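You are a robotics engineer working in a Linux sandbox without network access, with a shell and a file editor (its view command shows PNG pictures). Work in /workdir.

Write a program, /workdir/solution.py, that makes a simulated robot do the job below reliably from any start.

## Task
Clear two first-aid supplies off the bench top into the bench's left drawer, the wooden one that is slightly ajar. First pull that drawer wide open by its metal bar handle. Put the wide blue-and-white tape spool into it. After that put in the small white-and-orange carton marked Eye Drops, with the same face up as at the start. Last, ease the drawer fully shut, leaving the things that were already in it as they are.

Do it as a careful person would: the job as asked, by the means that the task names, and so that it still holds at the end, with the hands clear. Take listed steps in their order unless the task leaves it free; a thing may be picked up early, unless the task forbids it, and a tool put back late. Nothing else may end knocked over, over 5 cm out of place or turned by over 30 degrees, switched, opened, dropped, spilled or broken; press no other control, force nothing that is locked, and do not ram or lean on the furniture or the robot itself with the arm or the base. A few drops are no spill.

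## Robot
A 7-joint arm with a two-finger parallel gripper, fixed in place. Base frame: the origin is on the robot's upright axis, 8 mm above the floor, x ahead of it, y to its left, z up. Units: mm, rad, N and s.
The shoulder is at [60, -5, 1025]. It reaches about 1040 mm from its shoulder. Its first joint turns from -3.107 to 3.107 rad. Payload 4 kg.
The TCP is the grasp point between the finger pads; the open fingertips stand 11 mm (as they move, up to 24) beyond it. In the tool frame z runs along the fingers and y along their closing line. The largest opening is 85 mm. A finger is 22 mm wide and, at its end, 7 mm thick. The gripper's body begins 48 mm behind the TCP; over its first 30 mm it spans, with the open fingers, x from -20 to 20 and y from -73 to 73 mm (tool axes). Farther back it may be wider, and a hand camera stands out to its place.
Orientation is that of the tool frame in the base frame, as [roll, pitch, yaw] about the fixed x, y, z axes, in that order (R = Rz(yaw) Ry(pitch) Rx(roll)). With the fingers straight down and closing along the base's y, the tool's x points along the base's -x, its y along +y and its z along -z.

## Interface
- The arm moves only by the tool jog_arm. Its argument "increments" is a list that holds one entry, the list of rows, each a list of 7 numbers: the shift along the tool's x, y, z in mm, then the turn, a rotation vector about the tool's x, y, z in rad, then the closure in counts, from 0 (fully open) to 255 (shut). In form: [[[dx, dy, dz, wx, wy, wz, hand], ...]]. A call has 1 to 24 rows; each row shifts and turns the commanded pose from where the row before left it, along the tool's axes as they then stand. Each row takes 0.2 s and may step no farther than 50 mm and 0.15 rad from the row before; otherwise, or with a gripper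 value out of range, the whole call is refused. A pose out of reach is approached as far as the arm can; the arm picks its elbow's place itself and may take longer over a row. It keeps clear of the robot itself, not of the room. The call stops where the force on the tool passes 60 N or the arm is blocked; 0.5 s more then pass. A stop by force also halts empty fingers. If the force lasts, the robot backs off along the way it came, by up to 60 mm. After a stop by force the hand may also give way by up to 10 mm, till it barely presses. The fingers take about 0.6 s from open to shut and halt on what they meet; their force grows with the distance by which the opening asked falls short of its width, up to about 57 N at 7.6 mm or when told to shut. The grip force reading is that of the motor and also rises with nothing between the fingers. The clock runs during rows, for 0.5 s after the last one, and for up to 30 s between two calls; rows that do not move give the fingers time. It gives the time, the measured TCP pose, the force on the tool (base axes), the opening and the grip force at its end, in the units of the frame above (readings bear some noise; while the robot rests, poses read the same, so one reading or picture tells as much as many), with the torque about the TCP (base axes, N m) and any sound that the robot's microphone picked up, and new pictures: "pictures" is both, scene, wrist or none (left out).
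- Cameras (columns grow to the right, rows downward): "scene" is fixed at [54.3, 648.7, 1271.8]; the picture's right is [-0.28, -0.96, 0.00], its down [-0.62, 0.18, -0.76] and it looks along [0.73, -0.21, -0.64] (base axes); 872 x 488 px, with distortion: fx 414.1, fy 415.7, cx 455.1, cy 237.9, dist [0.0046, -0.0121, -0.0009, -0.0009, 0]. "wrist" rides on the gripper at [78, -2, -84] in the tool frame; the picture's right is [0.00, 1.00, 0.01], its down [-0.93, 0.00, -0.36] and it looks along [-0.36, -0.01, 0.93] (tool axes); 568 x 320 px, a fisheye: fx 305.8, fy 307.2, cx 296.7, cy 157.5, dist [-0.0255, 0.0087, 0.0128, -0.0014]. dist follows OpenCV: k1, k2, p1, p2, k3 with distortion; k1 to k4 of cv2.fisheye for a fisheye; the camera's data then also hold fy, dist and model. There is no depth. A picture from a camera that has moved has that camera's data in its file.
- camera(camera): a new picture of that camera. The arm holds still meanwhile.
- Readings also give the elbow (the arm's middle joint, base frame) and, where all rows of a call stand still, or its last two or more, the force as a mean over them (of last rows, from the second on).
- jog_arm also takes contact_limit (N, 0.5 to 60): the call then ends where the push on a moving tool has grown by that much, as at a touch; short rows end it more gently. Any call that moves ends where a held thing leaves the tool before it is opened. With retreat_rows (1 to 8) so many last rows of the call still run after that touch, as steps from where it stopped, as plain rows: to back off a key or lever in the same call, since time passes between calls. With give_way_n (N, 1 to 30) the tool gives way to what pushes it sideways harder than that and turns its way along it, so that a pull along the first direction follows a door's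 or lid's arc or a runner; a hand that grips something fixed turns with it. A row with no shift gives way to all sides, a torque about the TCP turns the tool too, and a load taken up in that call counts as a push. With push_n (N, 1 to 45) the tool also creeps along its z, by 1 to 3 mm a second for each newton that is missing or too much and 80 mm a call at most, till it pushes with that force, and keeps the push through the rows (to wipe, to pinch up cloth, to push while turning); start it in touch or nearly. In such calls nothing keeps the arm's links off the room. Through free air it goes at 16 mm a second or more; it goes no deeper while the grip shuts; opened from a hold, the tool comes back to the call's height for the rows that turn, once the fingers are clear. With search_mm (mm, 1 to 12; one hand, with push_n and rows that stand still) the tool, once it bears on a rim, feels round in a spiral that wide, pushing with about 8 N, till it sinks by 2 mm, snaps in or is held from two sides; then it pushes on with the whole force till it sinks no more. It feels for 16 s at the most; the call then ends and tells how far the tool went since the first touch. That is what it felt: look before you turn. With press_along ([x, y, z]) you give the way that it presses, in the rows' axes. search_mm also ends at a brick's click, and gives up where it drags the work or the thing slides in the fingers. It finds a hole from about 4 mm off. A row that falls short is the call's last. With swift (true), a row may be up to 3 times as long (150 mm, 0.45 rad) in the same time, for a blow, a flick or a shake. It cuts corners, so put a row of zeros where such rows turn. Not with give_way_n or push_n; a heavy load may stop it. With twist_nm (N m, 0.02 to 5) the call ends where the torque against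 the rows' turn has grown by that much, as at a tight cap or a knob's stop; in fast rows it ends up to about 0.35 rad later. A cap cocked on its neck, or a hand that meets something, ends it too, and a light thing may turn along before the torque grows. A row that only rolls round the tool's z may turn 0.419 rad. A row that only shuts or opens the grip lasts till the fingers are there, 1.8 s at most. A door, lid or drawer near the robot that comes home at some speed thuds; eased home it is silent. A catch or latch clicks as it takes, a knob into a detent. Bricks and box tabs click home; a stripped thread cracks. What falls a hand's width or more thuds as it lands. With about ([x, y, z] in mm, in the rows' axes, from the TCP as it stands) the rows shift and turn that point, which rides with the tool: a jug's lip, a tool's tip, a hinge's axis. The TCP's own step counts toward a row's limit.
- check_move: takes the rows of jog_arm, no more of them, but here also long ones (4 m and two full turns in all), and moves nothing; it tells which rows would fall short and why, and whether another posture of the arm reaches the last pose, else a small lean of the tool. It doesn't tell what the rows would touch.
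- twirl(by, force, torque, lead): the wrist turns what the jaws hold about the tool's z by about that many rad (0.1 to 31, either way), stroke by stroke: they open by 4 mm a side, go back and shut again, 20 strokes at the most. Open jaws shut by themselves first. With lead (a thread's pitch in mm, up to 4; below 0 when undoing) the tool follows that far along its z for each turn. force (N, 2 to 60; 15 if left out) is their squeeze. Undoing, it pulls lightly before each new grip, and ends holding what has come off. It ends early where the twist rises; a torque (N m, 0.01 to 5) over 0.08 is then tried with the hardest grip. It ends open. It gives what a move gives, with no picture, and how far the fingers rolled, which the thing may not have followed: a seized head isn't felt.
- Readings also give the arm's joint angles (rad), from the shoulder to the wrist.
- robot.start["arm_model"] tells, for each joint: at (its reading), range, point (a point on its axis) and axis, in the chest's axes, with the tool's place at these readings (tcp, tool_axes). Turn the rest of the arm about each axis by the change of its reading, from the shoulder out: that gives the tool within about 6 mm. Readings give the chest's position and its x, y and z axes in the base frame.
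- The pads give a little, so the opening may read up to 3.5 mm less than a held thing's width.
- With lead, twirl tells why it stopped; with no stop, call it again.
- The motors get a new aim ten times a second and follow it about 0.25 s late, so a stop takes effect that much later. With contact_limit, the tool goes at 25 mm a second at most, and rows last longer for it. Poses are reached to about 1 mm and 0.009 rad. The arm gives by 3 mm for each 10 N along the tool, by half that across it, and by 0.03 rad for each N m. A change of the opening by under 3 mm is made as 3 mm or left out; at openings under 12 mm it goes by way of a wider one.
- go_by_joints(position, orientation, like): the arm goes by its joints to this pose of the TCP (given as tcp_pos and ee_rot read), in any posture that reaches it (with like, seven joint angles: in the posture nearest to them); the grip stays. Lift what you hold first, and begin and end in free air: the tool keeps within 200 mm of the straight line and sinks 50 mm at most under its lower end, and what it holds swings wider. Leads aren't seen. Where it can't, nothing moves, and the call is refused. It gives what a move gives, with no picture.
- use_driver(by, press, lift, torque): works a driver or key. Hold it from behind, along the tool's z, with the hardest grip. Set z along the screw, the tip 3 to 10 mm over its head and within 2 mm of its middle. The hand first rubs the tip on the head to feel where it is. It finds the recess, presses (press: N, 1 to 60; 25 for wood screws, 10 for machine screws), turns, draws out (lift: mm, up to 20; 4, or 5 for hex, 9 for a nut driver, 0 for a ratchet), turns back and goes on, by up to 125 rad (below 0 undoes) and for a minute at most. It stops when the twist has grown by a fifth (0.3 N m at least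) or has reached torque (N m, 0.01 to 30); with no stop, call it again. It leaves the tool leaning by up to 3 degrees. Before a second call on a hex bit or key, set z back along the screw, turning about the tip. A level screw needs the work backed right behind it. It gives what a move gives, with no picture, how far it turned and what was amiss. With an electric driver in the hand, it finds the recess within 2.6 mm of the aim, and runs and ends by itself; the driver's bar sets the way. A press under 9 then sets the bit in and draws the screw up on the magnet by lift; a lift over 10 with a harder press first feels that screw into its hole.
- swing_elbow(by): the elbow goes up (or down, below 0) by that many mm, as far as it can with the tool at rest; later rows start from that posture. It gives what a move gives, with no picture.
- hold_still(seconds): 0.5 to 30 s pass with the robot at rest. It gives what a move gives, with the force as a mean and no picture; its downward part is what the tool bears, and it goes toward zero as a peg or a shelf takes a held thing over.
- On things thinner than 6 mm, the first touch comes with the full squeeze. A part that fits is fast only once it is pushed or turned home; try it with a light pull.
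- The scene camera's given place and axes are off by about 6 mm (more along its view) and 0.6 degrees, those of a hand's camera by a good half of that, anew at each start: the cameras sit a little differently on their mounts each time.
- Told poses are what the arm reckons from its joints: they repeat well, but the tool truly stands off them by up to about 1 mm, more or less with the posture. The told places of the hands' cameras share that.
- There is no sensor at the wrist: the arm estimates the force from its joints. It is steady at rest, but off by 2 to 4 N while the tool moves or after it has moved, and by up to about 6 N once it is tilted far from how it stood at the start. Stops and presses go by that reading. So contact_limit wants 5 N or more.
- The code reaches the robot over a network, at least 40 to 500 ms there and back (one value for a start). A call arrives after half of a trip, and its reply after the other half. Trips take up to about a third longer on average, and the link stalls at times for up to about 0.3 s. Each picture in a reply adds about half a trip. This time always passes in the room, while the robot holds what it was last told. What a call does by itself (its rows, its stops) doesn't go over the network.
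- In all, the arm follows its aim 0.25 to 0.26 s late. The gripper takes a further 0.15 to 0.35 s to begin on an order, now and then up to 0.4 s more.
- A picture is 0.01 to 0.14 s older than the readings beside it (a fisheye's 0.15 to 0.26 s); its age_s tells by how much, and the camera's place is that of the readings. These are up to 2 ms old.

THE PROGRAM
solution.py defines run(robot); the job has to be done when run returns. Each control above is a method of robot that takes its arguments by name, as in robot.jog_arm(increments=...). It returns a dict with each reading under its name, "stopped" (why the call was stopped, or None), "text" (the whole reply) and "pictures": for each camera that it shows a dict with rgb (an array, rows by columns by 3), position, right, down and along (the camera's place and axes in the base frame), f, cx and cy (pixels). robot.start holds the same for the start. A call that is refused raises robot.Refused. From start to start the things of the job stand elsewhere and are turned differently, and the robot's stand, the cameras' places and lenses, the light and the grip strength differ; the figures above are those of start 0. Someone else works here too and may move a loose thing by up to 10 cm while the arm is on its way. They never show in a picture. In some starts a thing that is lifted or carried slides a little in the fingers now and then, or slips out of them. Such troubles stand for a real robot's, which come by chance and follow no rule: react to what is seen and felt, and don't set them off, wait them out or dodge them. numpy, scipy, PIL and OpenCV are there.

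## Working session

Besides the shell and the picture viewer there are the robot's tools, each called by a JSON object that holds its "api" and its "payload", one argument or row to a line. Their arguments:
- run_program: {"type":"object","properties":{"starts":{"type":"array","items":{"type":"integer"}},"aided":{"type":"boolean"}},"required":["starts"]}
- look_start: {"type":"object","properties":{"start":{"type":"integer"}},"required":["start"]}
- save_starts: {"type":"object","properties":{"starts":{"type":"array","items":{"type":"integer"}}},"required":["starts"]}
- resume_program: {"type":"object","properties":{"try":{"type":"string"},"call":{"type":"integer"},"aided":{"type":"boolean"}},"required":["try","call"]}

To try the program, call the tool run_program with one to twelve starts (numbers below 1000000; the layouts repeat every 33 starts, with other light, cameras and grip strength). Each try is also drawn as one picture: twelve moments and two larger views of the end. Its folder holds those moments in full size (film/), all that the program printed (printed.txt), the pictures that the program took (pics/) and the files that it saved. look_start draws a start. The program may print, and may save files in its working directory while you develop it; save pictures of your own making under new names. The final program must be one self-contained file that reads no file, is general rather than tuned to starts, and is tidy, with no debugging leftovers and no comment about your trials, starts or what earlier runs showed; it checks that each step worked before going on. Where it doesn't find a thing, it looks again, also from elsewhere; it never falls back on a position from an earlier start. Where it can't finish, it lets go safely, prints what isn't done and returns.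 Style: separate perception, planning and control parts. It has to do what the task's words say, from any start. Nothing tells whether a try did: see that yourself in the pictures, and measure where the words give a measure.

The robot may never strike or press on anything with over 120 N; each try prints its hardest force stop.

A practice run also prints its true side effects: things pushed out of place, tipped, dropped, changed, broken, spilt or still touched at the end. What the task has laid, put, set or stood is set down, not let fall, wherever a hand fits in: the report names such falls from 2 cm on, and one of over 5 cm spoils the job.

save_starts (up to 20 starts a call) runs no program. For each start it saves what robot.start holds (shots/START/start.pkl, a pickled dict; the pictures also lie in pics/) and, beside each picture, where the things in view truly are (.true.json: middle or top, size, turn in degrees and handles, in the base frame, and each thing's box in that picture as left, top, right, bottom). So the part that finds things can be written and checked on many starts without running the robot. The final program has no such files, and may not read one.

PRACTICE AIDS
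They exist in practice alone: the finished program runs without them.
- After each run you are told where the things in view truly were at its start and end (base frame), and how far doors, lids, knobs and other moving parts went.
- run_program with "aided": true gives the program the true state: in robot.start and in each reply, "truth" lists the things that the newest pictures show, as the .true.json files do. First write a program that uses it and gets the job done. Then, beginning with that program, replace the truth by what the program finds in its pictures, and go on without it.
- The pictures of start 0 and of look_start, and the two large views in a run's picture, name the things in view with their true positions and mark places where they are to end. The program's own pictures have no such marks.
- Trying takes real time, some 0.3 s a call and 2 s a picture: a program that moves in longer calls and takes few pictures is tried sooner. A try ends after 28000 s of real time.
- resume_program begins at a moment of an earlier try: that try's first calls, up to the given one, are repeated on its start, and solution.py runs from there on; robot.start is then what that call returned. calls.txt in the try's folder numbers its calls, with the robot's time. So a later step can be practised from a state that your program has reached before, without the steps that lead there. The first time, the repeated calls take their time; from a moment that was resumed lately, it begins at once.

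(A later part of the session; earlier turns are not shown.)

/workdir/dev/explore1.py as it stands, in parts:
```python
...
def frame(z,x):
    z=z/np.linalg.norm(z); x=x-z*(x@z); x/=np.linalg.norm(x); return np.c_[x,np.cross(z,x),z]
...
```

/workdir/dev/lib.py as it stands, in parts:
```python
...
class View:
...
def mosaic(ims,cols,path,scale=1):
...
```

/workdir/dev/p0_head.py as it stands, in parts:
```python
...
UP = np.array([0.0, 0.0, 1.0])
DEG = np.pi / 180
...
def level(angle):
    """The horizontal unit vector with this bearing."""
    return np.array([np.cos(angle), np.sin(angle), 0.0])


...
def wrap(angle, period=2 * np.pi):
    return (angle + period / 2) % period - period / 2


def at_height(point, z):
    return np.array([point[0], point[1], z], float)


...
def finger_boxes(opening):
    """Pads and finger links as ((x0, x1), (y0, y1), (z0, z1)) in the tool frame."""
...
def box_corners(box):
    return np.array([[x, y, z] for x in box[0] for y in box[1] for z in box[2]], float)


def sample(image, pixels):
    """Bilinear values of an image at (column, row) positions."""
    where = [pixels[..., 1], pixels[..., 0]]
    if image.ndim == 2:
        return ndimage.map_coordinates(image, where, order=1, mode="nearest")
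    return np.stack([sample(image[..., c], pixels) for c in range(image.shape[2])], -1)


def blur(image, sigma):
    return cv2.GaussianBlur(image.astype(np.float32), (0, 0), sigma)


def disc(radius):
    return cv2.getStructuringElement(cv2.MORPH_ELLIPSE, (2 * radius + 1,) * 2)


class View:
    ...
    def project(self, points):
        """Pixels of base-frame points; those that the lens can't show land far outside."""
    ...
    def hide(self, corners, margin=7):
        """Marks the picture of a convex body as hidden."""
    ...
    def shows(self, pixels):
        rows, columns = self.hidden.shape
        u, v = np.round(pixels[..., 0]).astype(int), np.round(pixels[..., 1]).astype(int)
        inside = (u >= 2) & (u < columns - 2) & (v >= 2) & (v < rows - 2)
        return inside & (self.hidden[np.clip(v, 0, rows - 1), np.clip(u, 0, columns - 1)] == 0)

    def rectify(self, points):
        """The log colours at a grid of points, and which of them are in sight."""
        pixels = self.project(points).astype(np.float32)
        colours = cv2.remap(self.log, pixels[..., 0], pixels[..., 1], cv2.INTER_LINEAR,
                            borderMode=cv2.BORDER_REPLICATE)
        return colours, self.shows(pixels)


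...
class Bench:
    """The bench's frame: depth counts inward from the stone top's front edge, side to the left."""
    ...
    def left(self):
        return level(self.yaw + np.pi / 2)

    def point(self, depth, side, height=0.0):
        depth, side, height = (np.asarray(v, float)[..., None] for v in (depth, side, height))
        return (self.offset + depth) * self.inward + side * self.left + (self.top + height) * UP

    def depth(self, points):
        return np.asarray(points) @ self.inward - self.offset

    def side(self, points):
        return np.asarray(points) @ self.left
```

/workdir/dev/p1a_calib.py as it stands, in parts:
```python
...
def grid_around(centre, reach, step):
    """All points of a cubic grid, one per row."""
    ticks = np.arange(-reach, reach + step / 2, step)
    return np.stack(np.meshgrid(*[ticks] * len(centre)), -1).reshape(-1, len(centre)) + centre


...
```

```bash
cd /workdir/dev && cat > data.py <<'EOF'
import glob, pickle, os, time
from lib import mosaic
def src(*fs): return ''.join(open('/workdir/dev/'+f).read() for f in fs)
exec(src(*sorted(os.path.basename(f) for f in glob.glob('/workdir/dev/p[0-4]*.py'))))
class Run:
    def __init__(s,d):
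        s.name=os.path.basename(d); s.L=pickle.load(open(d+'/log.pkl','rb'))
        if os.path.exists(d+'/state.pkl'):
            s.S=pickle.load(open(d+'/state.pkl','rb')); s.bench=Bench(*s.S['bench']); s.bar=s.S['bar']; s.shift=s.S['shift']; s.pulled=s.S.get('pulled')
    def view(s,l):
        v=View(l['pic'])
        if l['cam']=='wrist':
            R=Rotation.from_euler('xyz',l['st']['ee_rot']).as_matrix(); v.position+=R@s.shift; v.tool=(np.array(l['st']['tcp_pos']),R)
            for b in finger_boxes(l['st']['grip_width']): v.hide(box_corners(b)@R.T+l['st']['tcp_pos'],12)
        return v
    def views(s,tag): return [s.view(l) for l in s.L if l['tag']==tag]
    def truth(s,name):
        for l in s.L:
            for t in l['truth'] or []:
                if t['name']==name: return t
def runs(pat): return [Run(d) for d in sorted(glob.glob('/workdir/runs/'+pat)) if os.path.exists(d+'/state.pkl')]
def show(c): return 255*np.clip((np.exp(c)-6)/np.percentile(np.exp(c),99),0,1)**.7
EOF
cat > t_dr.py <<'EOF'
from data import *
ims=[]
for r in runs('011*')[:10:2]:
    B=r.bench; T=r.truth('left drawer of the bench'); fz=T['top'][2]
    d,s=np.mgrid[40:-380:-1,380:-380:-1].astype(float)
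    v=r.views('drawer')[2]
    c,ok=v.rectify(B.point(d,s+B.side(r.bar),fz-B.top)); c=blur(c,1)
    a=c[...,0]-c[...,1]; b=c[...,1]-c[...,2]; reg=ok&(abs(s)<250)&(d<-30)&(d>-240)
    a-=np.median(a[reg]); b-=np.median(b[reg])
    ims+=[show(c),np.clip(128+np.dstack([a*700,b*500,b*500]),0,255)]
mosaic(ims,2,'a.png',0.8)
for r in runs('011*'):
    B=r.bench; T=r.truth('left drawer of the bench')
    print(r.name,'floor ratio %.4f'%((T['top'][2]+8)/(B.top+8)),'front-bar %.1f'%(B.depth(T['top'])-T['size'][1]/2-(B.depth(r.bar)-r.pulled)),'front %.0f'%(B.depth(T['top'])-T['size'][1]/2),T['size'],'%.1f'%(B.side(T['top'])-B.side(r.bar)),'%.0f'%r.pulled)
EOF
python3 t_dr.py
```

```text
011_start0 floor ratio 0.7810 front-bar 60.9 front -256 [558.0, 375.0] -1.7 272
011_start1 floor ratio 0.7876 front-bar 59.2 front -256 [555.0, 373.0] -0.3 270
011_start12 floor ratio 0.7824 front-bar 66.0 front -283 [617.0, 415.0] -0.8 299
011_start16 floor ratio 0.7856 front-bar 66.9 front -283 [613.0, 412.0] -2.9 298
011_start20 floor ratio 0.7846 front-bar 60.8 front -253 [555.0, 373.0] -1.1 270
011_start3 floor ratio 0.7863 front-bar 61.1 front -262 [565.0, 380.0] 2.5 274
011_start30 floor ratio 0.7833 front-bar 60.5 front -260 [558.0, 375.0] -2.0 273
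011_start4 floor ratio 0.7840 front-bar 60.1 front -255 [560.0, 377.0] -0.7 271
011_start7 floor ratio 0.7873 front-bar 67.6 front -291 [628.0, 422.0] -3.0 305
011_start9 floor ratio 0.7835 front-bar 67.6 front -287 [618.0, 416.0] -1.9 301
```

View /workdir/pics/a.png

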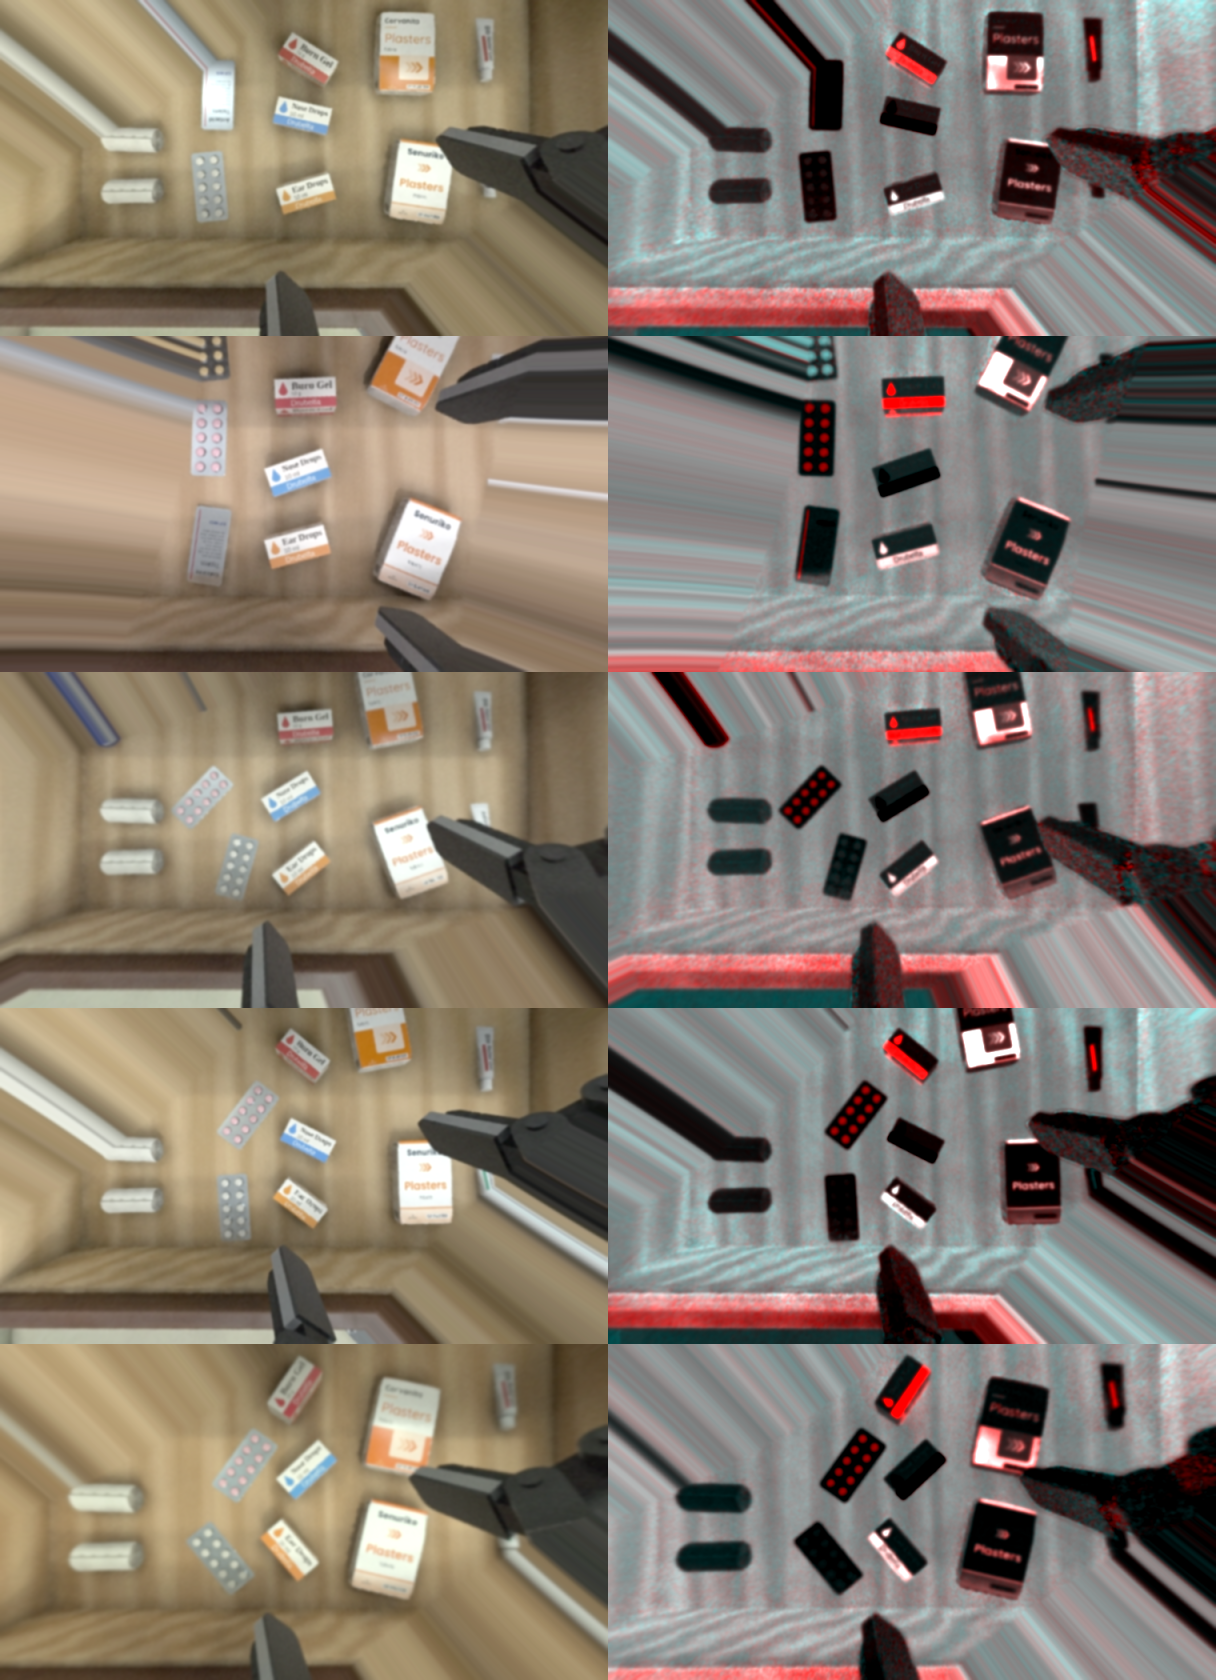

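```bash
cd /workdir/dev && cat > t_c.py <<'EOF'
from data import *
ims=[]
for r in runs('0[01][14]*'):
    B=r.bench; T=r.truth('eye drop carton'); c=np.array(T['centre'])
    for v in r.views('carton')[:3]:
        u,w=v.project(c).astype(int); ims.append(cv2.resize(show(v.log[max(w-60,0):w+60,u-70:u+70]),None,fx=1.3,fy=1.3))
mosaic(ims,9,'a.png',1)
EOF
python3 t_c.py
```

```text
(no output)
```

View /workdir/pics/a.png

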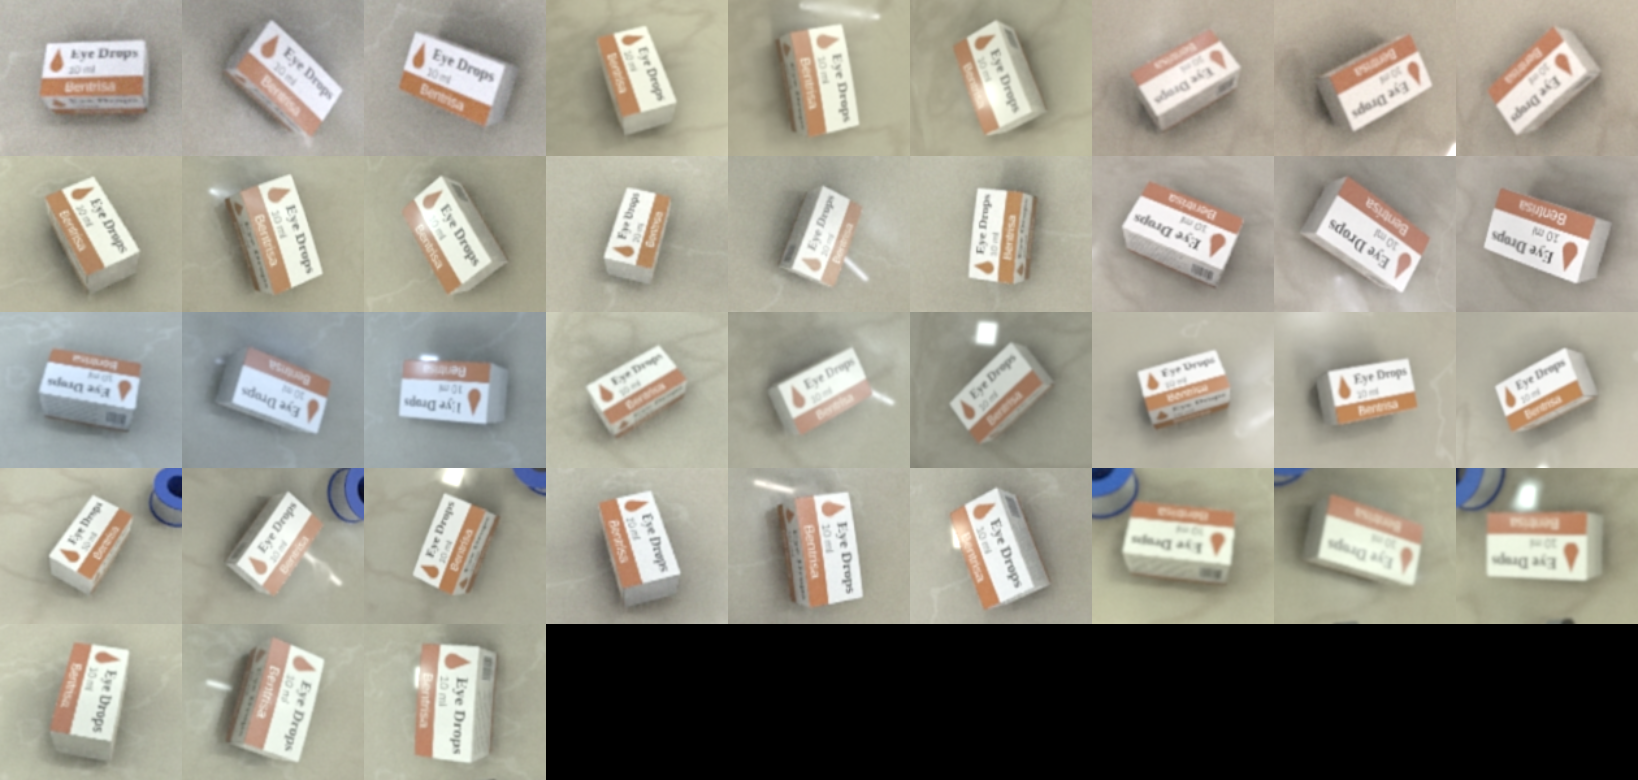

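```bash
cd /workdir/dev && cat > p2_items.py <<'EOF'
# ---------------------------------------------------------------------------
# Perception: the spool and the carton
# ---------------------------------------------------------------------------

@dataclass
class Item:
    """An upright spool or carton; `foot` is the middle of its underside, `yaw` along its length."""
    name: str
    foot: np.ndarray
    yaw: float
    length: float
    width: float
    height: float

    def outline(self, margin=0.0):
        """The corners of its plan view, from its middle."""
        if self.name == "spool":
            return np.array([level(a) for a in np.arange(0, 360, 15) * DEG]) * (self.width / 2 + margin)
        half = np.array([level(self.yaw) * (self.length / 2 + margin),
                         level(self.yaw + np.pi / 2) * (self.width / 2 + margin)])
        return np.array([[1, 1], [1, -1], [-1, -1], [-1, 1]]) @ half


def level_patch(centre, reach, step=1.0):
    """A horizontal square grid of points: columns run along x, rows along y."""
    y, x = np.mgrid[-reach:reach + step / 2:step, -reach:reach + step / 2:step]
    return np.stack([x, y, np.zeros_like(x)], -1) + centre


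def relative_colours(view, points):
    """Log colours at a grid of points against their median, which cancels light and colour cast."""
    colours, shown = view.rectify(points)
    if shown.sum() < 50:
        return np.zeros_like(colours), shown
    return (colours - np.median(colours[shown], axis=0)) * shown[..., None], shown


def climb(score, start, steps):
    """Pattern search for the parameters that maximise a score."""
    best = np.array(start, float)
    moves = np.vstack([np.zeros(len(best)), np.diag(steps), -np.diag(steps)])
    for scale in (2.0, 1.0, 0.5, 0.2):
        for _ in range(25):
            choice = int(np.argmax([score(best + scale * move) for move in moves]))
            if choice == 0:
                break
            best += scale * moves[choice]
    return best, score(best)


def ring_mean(image, inner, outer):
    """The mean of an image over a ring round each pixel."""
    radius = np.hypot(*np.mgrid[-outer:outer + 1, -outer:outer + 1])
    ring = ((radius >= inner) & (radius <= outer)).astype(np.float32)
    return cv2.filter2D(image.astype(np.float32), -1, ring / ring.sum())


def spot_items(name, view, points, step):
    """Places on a level grid that look like the item's top, as (score, point), best first."""
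    colours, shown = relative_colours(view, points)
    red, green, blue = np.moveaxis(colours, -1, 0)

    def around(image, inner, outer):
        return ring_mean(image, inner / step, int(round(outer / step)))

    if name == "spool":
        navy = (blue - green > 0.35) & (blue - red > 0.45) & (green < -0.25)
        score = around(navy, 11, 16) - 1.5 * around(blue - red > 0.3, 32, 44)
    else:
        orange = (red - green > 0.17) & (red - blue > 0.22) & (red > -0.3)
        coloured = (np.abs(red - green) > 0.12) | (np.abs(red - blue) > 0.18)
        score = np.minimum(4 * around(orange, 0, 16), 1.0) - 2.0 * around(coloured, 40, 56)
        score += 0.2 * around(orange, 0, 26)
    peaks = (score == ndimage.maximum_filter(score, int(70 / step))) & (score > 0.4) & shown
    return sorted(zip(score[peaks], points[peaks]), key=lambda spot: -spot[0])


def agreeing_height(views, points, heights):
    """The height at which a level grid of points looks most alike from all the views."""
    def agreement(z):
        level_points = points * [1, 1, 0] + z * UP
        details = []
        for view in views:
            colours, shown = view.rectify(level_points)
            detail = blur(colours[..., 1], 1.0) - blur(colours[..., 1], 4.0)
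            details.append((np.tanh(detail / 0.08), shown))
        pairs = [(a[seen & too], b[seen & too]) for k, (a, seen) in enumerate(details) for b, too in details[:k]]
        return sum(2 * a @ b for a, b in pairs) / (sum(a @ a + b @ b for a, b in pairs) + 1e-6)

    scores = [agreement(z) for z in heights]
    return float(heights[np.argmax(scores)]), float(max(scores))


def fit_spool(views, near, ground):
    """Fits the blue ring on top of a spool that stands at height `ground`; None if there is none."""
    circle = np.array([level(a) for a in np.arange(0, 360, 10) * DEG])
    blues = []
    for view in views:
        colours, shown = view.rectify(level_patch(at_height(near, ground), 80, 4))
        if shown.mean() > 0.3:
            blueness = view.log[..., 2] - view.log[..., 0] - np.median((colours[..., 2] - colours[..., 0])[shown])
            blues.append((view, np.clip(blueness, 0, 1.0), np.exp(view.log[..., 2] - np.median(colours[shown][:, 2]))))
    if len(blues) < 2:
        return None

    def ring(x, band):
        total = 0.0
        for view, blueness, light in blues:
            radii = np.array([x[3] - band, x[3] + band, 0.48 * x[3] + band, 0.48 * x[3] - band])
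            pixels = view.project(x[:3] + radii[:, None, None] * circle)
            outer, inner = sample(blueness, pixels[:2]), sample(light, pixels[2:])
            total += np.mean(outer[0] - outer[1]) + np.mean(np.clip(inner[0] - inner[1], -0.1, 0.5))
        return total / len(blues)

    starts = [np.array([*xy, ground + 26, 19.0]) for xy in grid_around(near[:2], 24, 4)]
    best = max(starts, key=lambda x: ring(x, 4.0))
    for band in (3.0, 1.0):
        best, score = climb(lambda x: ring(x, band), best, [1, 1, 2, 1])
    if score < 0.45 or not 14 < best[3] < 27 or not 17 < best[2] - ground < 40:
        return None
    return Item("spool", at_height(best, ground), 0.0, 2 * best[3], 2 * best[3], best[2] - ground)


def fit_carton(views, near, ground):
    """Fits the top face of a carton that lies at height `ground`; None if there is none."""
    top, likeness = agreeing_height(views, level_patch(near, 22, 0.8), ground + np.arange(12.0, 70.0))
    reach, step = 70, 0.5
    faces = []
    for view in views:
        colours, shown = relative_colours(view, level_patch(at_height(near, top), reach, step))
        face = colours[..., 0] + 0.8 * np.maximum(colours[..., 0] - colours[..., 1], 0)
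        faces.append(np.clip(cv2.morphologyEx(face, cv2.MORPH_CLOSE, disc(3)), -0.3, 0.4))
    face = np.median(faces, axis=0)
    run = np.linspace(-0.85, 0.85, 14)
    rim = np.array([[[s, t] for t in run] for s in (1, -1)] + [[[t, s] for t in run] for s in (1, -1)])
    outward = np.array([[1, 0], [-1, 0], [0, 1], [0, -1]])[:, None]

    def contrasts(centres, yaw, size, band):
        turn = np.array([level(yaw)[:2], level(yaw + np.pi / 2)[:2]])
        inside, outside = (sample(face, (centres[:, None, None] + (rim * size / 2 + k * outward) @ turn + reach) / step)
                           for k in (-band, band))
        return (inside - outside).mean(-1)

    def rectangle(x, band):
        return contrasts(x[None, :2], x[2], x[3:], band)[0]

    centres, starts = grid_around(np.zeros(2), 24, 2), []
    for yaw in np.arange(0, 180, 6) * DEG:
        sides = contrasts(centres, yaw, np.array([54, 31]), 4.0)
        scores = sides.mean(1) + sides.min(1)
        starts.append((scores.max(), np.array([*centres[np.argmax(scores)], yaw, 54, 31])))
    best = max(starts, key=lambda start: start[0])[1]
    for band in (2.5, 1.0):
        best, _ = climb(lambda x: rectangle(x, band).mean(), best, [1, 1, 2 * DEG, 1.5, 1.5])
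    if likeness < 0.3 or rectangle(best, 1.5).min() < 0.05 or not (42 < best[3] < 68 and 22 < best[4] < 40):
        return None
    return Item("carton", at_height(near[:2] + best[:2], ground), *best[2:], top - ground)


def fit_item(name, views, near, ground):
    return (fit_spool if name == "spool" else fit_carton)(views, near, ground)


# ---------------------------------------------------------------------------
# Perception: free room on the bench top and in the drawer
# ---------------------------------------------------------------------------

def foreign_pixels(view, points):
    """Marks what differs from the surface that most of these points lie on."""
    pixels = view.project(points).reshape(-1, 2)
    pixels = pixels[view.shows(pixels)]
    if len(pixels) < 200:
        return np.ones_like(view.hidden)
    colours = blur(view.log, 1.0)
    tint = colours[..., :2] - colours[..., 1:]
    tint -= np.median(sample(tint, pixels), axis=0)
    foreign = (np.abs(tint.sum(-1)) > 0.2) | (np.abs(tint[..., 0] - 0.6 * tint[..., 1]) > 0.13)
    light = colours.mean(-1)
    foreign |= cv2.morphologyEx(light, cv2.MORPH_BLACKHAT, disc(3)) > 0.2
    plain = ~foreign & (view.hidden == 0)
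    foreign |= light - blur(light * plain, 14) / (blur(plain, 14) + 1e-4) > 0.3
    foreign = cv2.morphologyEx(foreign.astype(np.uint8), cv2.MORPH_OPEN, disc(1))
    return cv2.morphologyEx(foreign, cv2.MORPH_CLOSE, disc(6))


class Surface:
    """A map of what lies on a level surface; rows run along the bench's depth, columns to its left."""

    CELL = 2.0

    def __init__(self, views, bench, z, depths, sides):
        self.bench, self.z = bench, z
        self.corner = np.array([depths[0], sides[0]])
        self.depth, self.side = np.mgrid[depths[0]:depths[1]:self.CELL, sides[0]:sides[1]:self.CELL]
        self.points = bench.point(self.depth, self.side, z - bench.top)
        masks = [foreign_pixels(view, self.points).astype(np.float32) for view in views]
        self.taken = np.zeros(self.depth.shape, np.uint8)
        for height in (0.0, 12.0, 24.0):
            empty = np.zeros(self.depth.shape, bool)
            for view, mask in zip(views, masks):
                pixels = view.project(self.points + height * UP)
                empty |= view.shows(pixels) & (sample(mask, pixels) < 0.3)
            self.taken |= ~empty
        self.taken = cv2.morphologyEx(self.taken, cv2.MORPH_OPEN, disc(1))

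    def cells(self, offsets):
        """Base-frame offsets as (column, row) steps."""
        return np.stack([offsets @ self.bench.left, offsets @ self.bench.inward], -1) / self.CELL

    def cover(self, item, margin):
        """The cells under an item."""
        corners = self.cells(item.foot + item.outline(margin) - self.points[0, 0])
        return cv2.fillConvexPoly(np.zeros_like(self.taken), np.round(corners).astype(np.int32), 1)

    def room(self, without=None, besides=None):
        """Each cell's distance to the nearest thing, below zero inside one."""
        taken = self.taken.copy()
        if without:
            taken &= 1 - self.cover(without, 7.0)
            taken = cv2.morphologyEx(taken, cv2.MORPH_OPEN, disc(1))
        if besides:
            taken |= self.cover(besides, 12.0)
        taken[[0, -1]], taken[:, [0, -1]] = 1, 1
        distance = ndimage.distance_transform_edt(1 - taken) - ndimage.distance_transform_edt(taken)
        return (self.CELL * distance).astype(np.float32)


@dataclass
class Drawer:
    """The open drawer's inside, in the bench's frame."""
    front: float
    back: float
    right: float
    left: float
    floor: float


def measure_drawer(views, bench, bar):
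    """The inside of the open drawer whose handle is at `bar`; its walls are of pale wood."""
    front, back, middle = bench.depth(bar) + 66, -18.0, bench.side(bar)
    sink = bench.top - bar[2]
    depth, side = np.mgrid[front + 30:back - 50:2.0, -420:420.1:2.0]
    wood, seen = np.zeros(side.shape[1]), np.zeros(side.shape[1])
    for view in views:
        colours, shown = view.rectify(bench.point(depth, middle + side, -0.53 * sink))
        warmth = blur(colours[..., 0] - colours[..., 2], 1.0)
        inside = shown & (np.abs(side) < 230)
        if inside.sum() > 200:
            weight = shown * np.exp(-np.abs(bench.side(view.position) - middle - side) / 50)
            wood += (weight * (warmth > np.percentile(warmth[inside], 65) - 0.2)).sum(0)
            seen += weight.sum(0)
    wood, seen = wood + wood[::-1], seen + seen[::-1]
    beyond = (side[0] > 200) & (wood <= 0.25 * seen)
    half = (side[0][beyond].min() if beyond.any() else 200.0) - 14
    depth, side = np.mgrid[front + 10:back - 30:1.5, -half + 20:half - 20:1.5]
    floor, _ = agreeing_height(views, bench.point(depth, middle + side), np.arange(bar[2] - 0.8 * sink, bar[2] - 0.38 * sink, 1.5))
    return Drawer(front, back, middle - half, middle + half, floor)


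EOF
cat > t_i.py <<'EOF'
from data import *
np.set_printoptions(precision=1,suppress=True,linewidth=200)
for r in runs('0[01][14]*'):
    B=r.bench; out=r.name[4:].ljust(8)
    d,s=np.mgrid[10:520:2.,-560:340:2.]; P=B.point(d,s+B.side(r.bar),27)
    for n,tn in (('spool','tape spool'),('carton','eye drop carton')):
        T=r.truth(tn); c=np.array(T['centre']); t0=time.time()
        sp=sorted([x for v in r.views('survey')+r.views('find_bench')[:1] for x in spot_items(n,v,P,2.)],key=lambda x:-x[0])
        it=fit_item(n,r.views(n)[:3],sp[0][1],B.top)
        out+=' | '+' '.join('%.1f@%d'%(a,np.linalg.norm((p-c)[:2])) for a,p in sp[:5])
        out+=(' err %s %s yaw %.1f'%((it.foot-c)[:2],np.array([it.length,it.width,it.height])-T['size'],wrap(it.yaw/DEG-T['yaw'],180) if n=='carton' else 0) if it else ' NONE')+' %.1fs'%(time.time()-t0)
    print(out)
EOF
python3 t_i.py
cat > t_dr.py <<'EOF'
from data import *
ims=[]
for r in runs('011*'):
    B=r.bench; T=r.truth('left drawer of the bench'); V=r.views('drawer'); t0=time.time()
    D=measure_drawer(V,B,r.bar-r.pulled*B.inward)
    S=Surface(V,B,D.floor,(D.front,D.back+20),(D.right,D.left))
    print(r.name,'floor err %.1f width err %.1f  %.1fs'%(D.floor-T['top'][2],D.left-D.right-T['size'][0],time.time()-t0))
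    im=cv2.resize(np.dstack([S.taken*120]*3),None,fx=2,fy=2,interpolation=0)
    for l in r.L:
        if l['tag']=='drawer':
            for t in l['truth']:
                if 'foot_top_z' in t and t['centre'][2]<B.top-50:
                    sz=t['size']; it=Item('spool' if 'spool' in t['name'] else 'c',np.array(t['centre']),t['yaw']*DEG,sz[0],sz[2] if 60<t['tilt']<120 else sz[1],0)
                    cv2.polylines(im,[np.round(2*S.cells(it.foot+it.outline()-S.points[0,0])+.5).astype(np.int32)],True,(255,255,0))
    ims.append(im)
mosaic(ims,2,'a.png',1)
EOF
python3 t_dr.py
```

```text
start22  | 1.0@9 1.0@7 1.0@5 1.0@3 1.0@19 err [-1.4 -4.7] [ 1.8  1.8 -0.8] yaw 0.0 0.2s | 1.1@10 1.1@8 1.1@8 1.1@7 NONE 0.2s
start23  | 1.0@6 1.0@6 1.0@3 1.0@4 1.0@5 err [-1.8 -0.7] [1.2 1.2 0.8] yaw 0.0 0.2s | 1.1@9 1.1@12 1.1@11 err [-2.3 -0.4] [-0.5  1.   0. ] yaw -0.8 0.2s
start5   | 1.0@4 1.0@4 1.0@5 1.0@2 1.0@2 err [-1.7 -0.8] [1.  1.  1.4] yaw 0.0 0.2s | 1.1@4 1.0@8 1.0@11 0.7@16 err [-2.2 -1.3] [ 4.  -0.2 -2. ] yaw -0.4 0.2s
start0   | 1.0@3 1.0@0 1.0@1 1.0@6 1.0@2 err [-0.9  1. ] [1. 1. 0.] yaw 0.0 0.2s | 1.1@9 0.4@19 err [-0.4  0.7] [ 0.1 -0.4  1. ] yaw 1.0 0.2s
start1   | 1.0@5 1.0@2 1.0@1 1.0@1 1.0@0 err [-0.1 -0.4] [1.4 1.4 0.6] yaw 0.0 0.1s | 1.0@10 1.0@8 1.0@6 1.0@4 1.0@12 err [-0.6 -0.1] [-0.5 -0.1  1. ] yaw -0.4 0.2s
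start12  | 1.0@1 1.0@3 1.0@0 1.0@1 1.0@17 err [ 0.5 -0.1] [1.6 1.6 0. ] yaw 0.0 0.1s | 1.1@11 1.1@13 1.0@8 1.0@8 1.0@9 err [-1.5  1.4] [-0.5  2.7  0. ] yaw 1.4 0.2s
start16  | 1.0@4 1.0@1 1.0@2 1.0@4 1.0@1 err [0.3 0.5] [1. 1. 2.] yaw 0.0 0.2s | 1.1@12 1.1@14 err [0.  0.9] [-0.6 -0.9  3. ] yaw -0.4 0.2s
start20  | 0.8@2 0.8@1 0.8@10 err [-0.8  0.4] [1.  1.  1.4] yaw 0.0 0.2s | 1.0@9 1.0@13 1.0@11 1.0@10 1.0@22 err [-0.2  0.5] [0.2 0.1 1. ] yaw 0.2 0.2s
start3   | 1.0@5 1.0@6 1.0@3 1.0@3 1.0@4 err [-0.9 -0.5] [1.  1.  0.4] yaw 0.0 0.2s | 1.0@8 1.0@6 1.0@4 1.0@10 1.0@11 err [-0.2 -0.3] [-0.2  1.2  1. ] yaw -0.4 0.2s
start30  | 1.0@6 1.0@4 1.0@2 1.0@7 1.0@5 err [1.1 1.7] [ 1.8  1.8 -0.6] yaw 0.0 0.2s | 1.0@4 0.8@24 0.8@23 0.8@23 0.8@22 err [0.5 1.5] [-0.3  0.3  0. ] yaw 0.0 0.2s
start4   | 1.0@3 1.0@3 1.0@4 1.0@2 1.0@1 err [-0.9 -0.9] [2.  2.  2.2] yaw 0.0 0.2s | 1.1@11 1.0@10 err [-1.3  0.6] [-0.5 -0.   2. ] yaw -0.4 0.3s
start7   | 1.0@6 1.0@7 1.0@9 1.0@3 1.0@3 err [ 1.5 -1. ] [2.  2.  2.4] yaw 0.0 0.2s | 1.0@17 0.9@14 err [ 2.3 -1. ] [-0.3 -0.1  3. ] yaw 0.0 0.2s
start9   | 1.0@2 1.0@2 1.0@0 1.0@1 1.0@3 err [ 0.1 -0.5] [1.4 1.4 0.8] yaw 0.0 0.2s | 1.1@12 1.0@42 1.0@44 0.9@20 0.9@20 err [ 0.7 -0.4] [-0.5 -0.2  1. ] yaw -0.4 0.2s
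011_start0 floor err 5.2 width err -6.0  0.7s
011_start1 floor err 10.6 width err -7.0  0.5s
011_start12 floor err 12.4 width err -9.0  0.7s
011_start16 floor err 15.7 width err -9.0  0.8s
011_start20 floor err 6.6 width err -11.0  0.5s
011_start3 floor err 13.8 width err -9.0  0.6s
011_start30 floor err 9.5 width err -10.0  0.5s
011_start4 floor err 4.8 width err -8.0  0.6s
011_start7 floor err 13.3 width err -12.0  0.8s
011_start9 floor err 5.4 width err -10.0  0.8s
```

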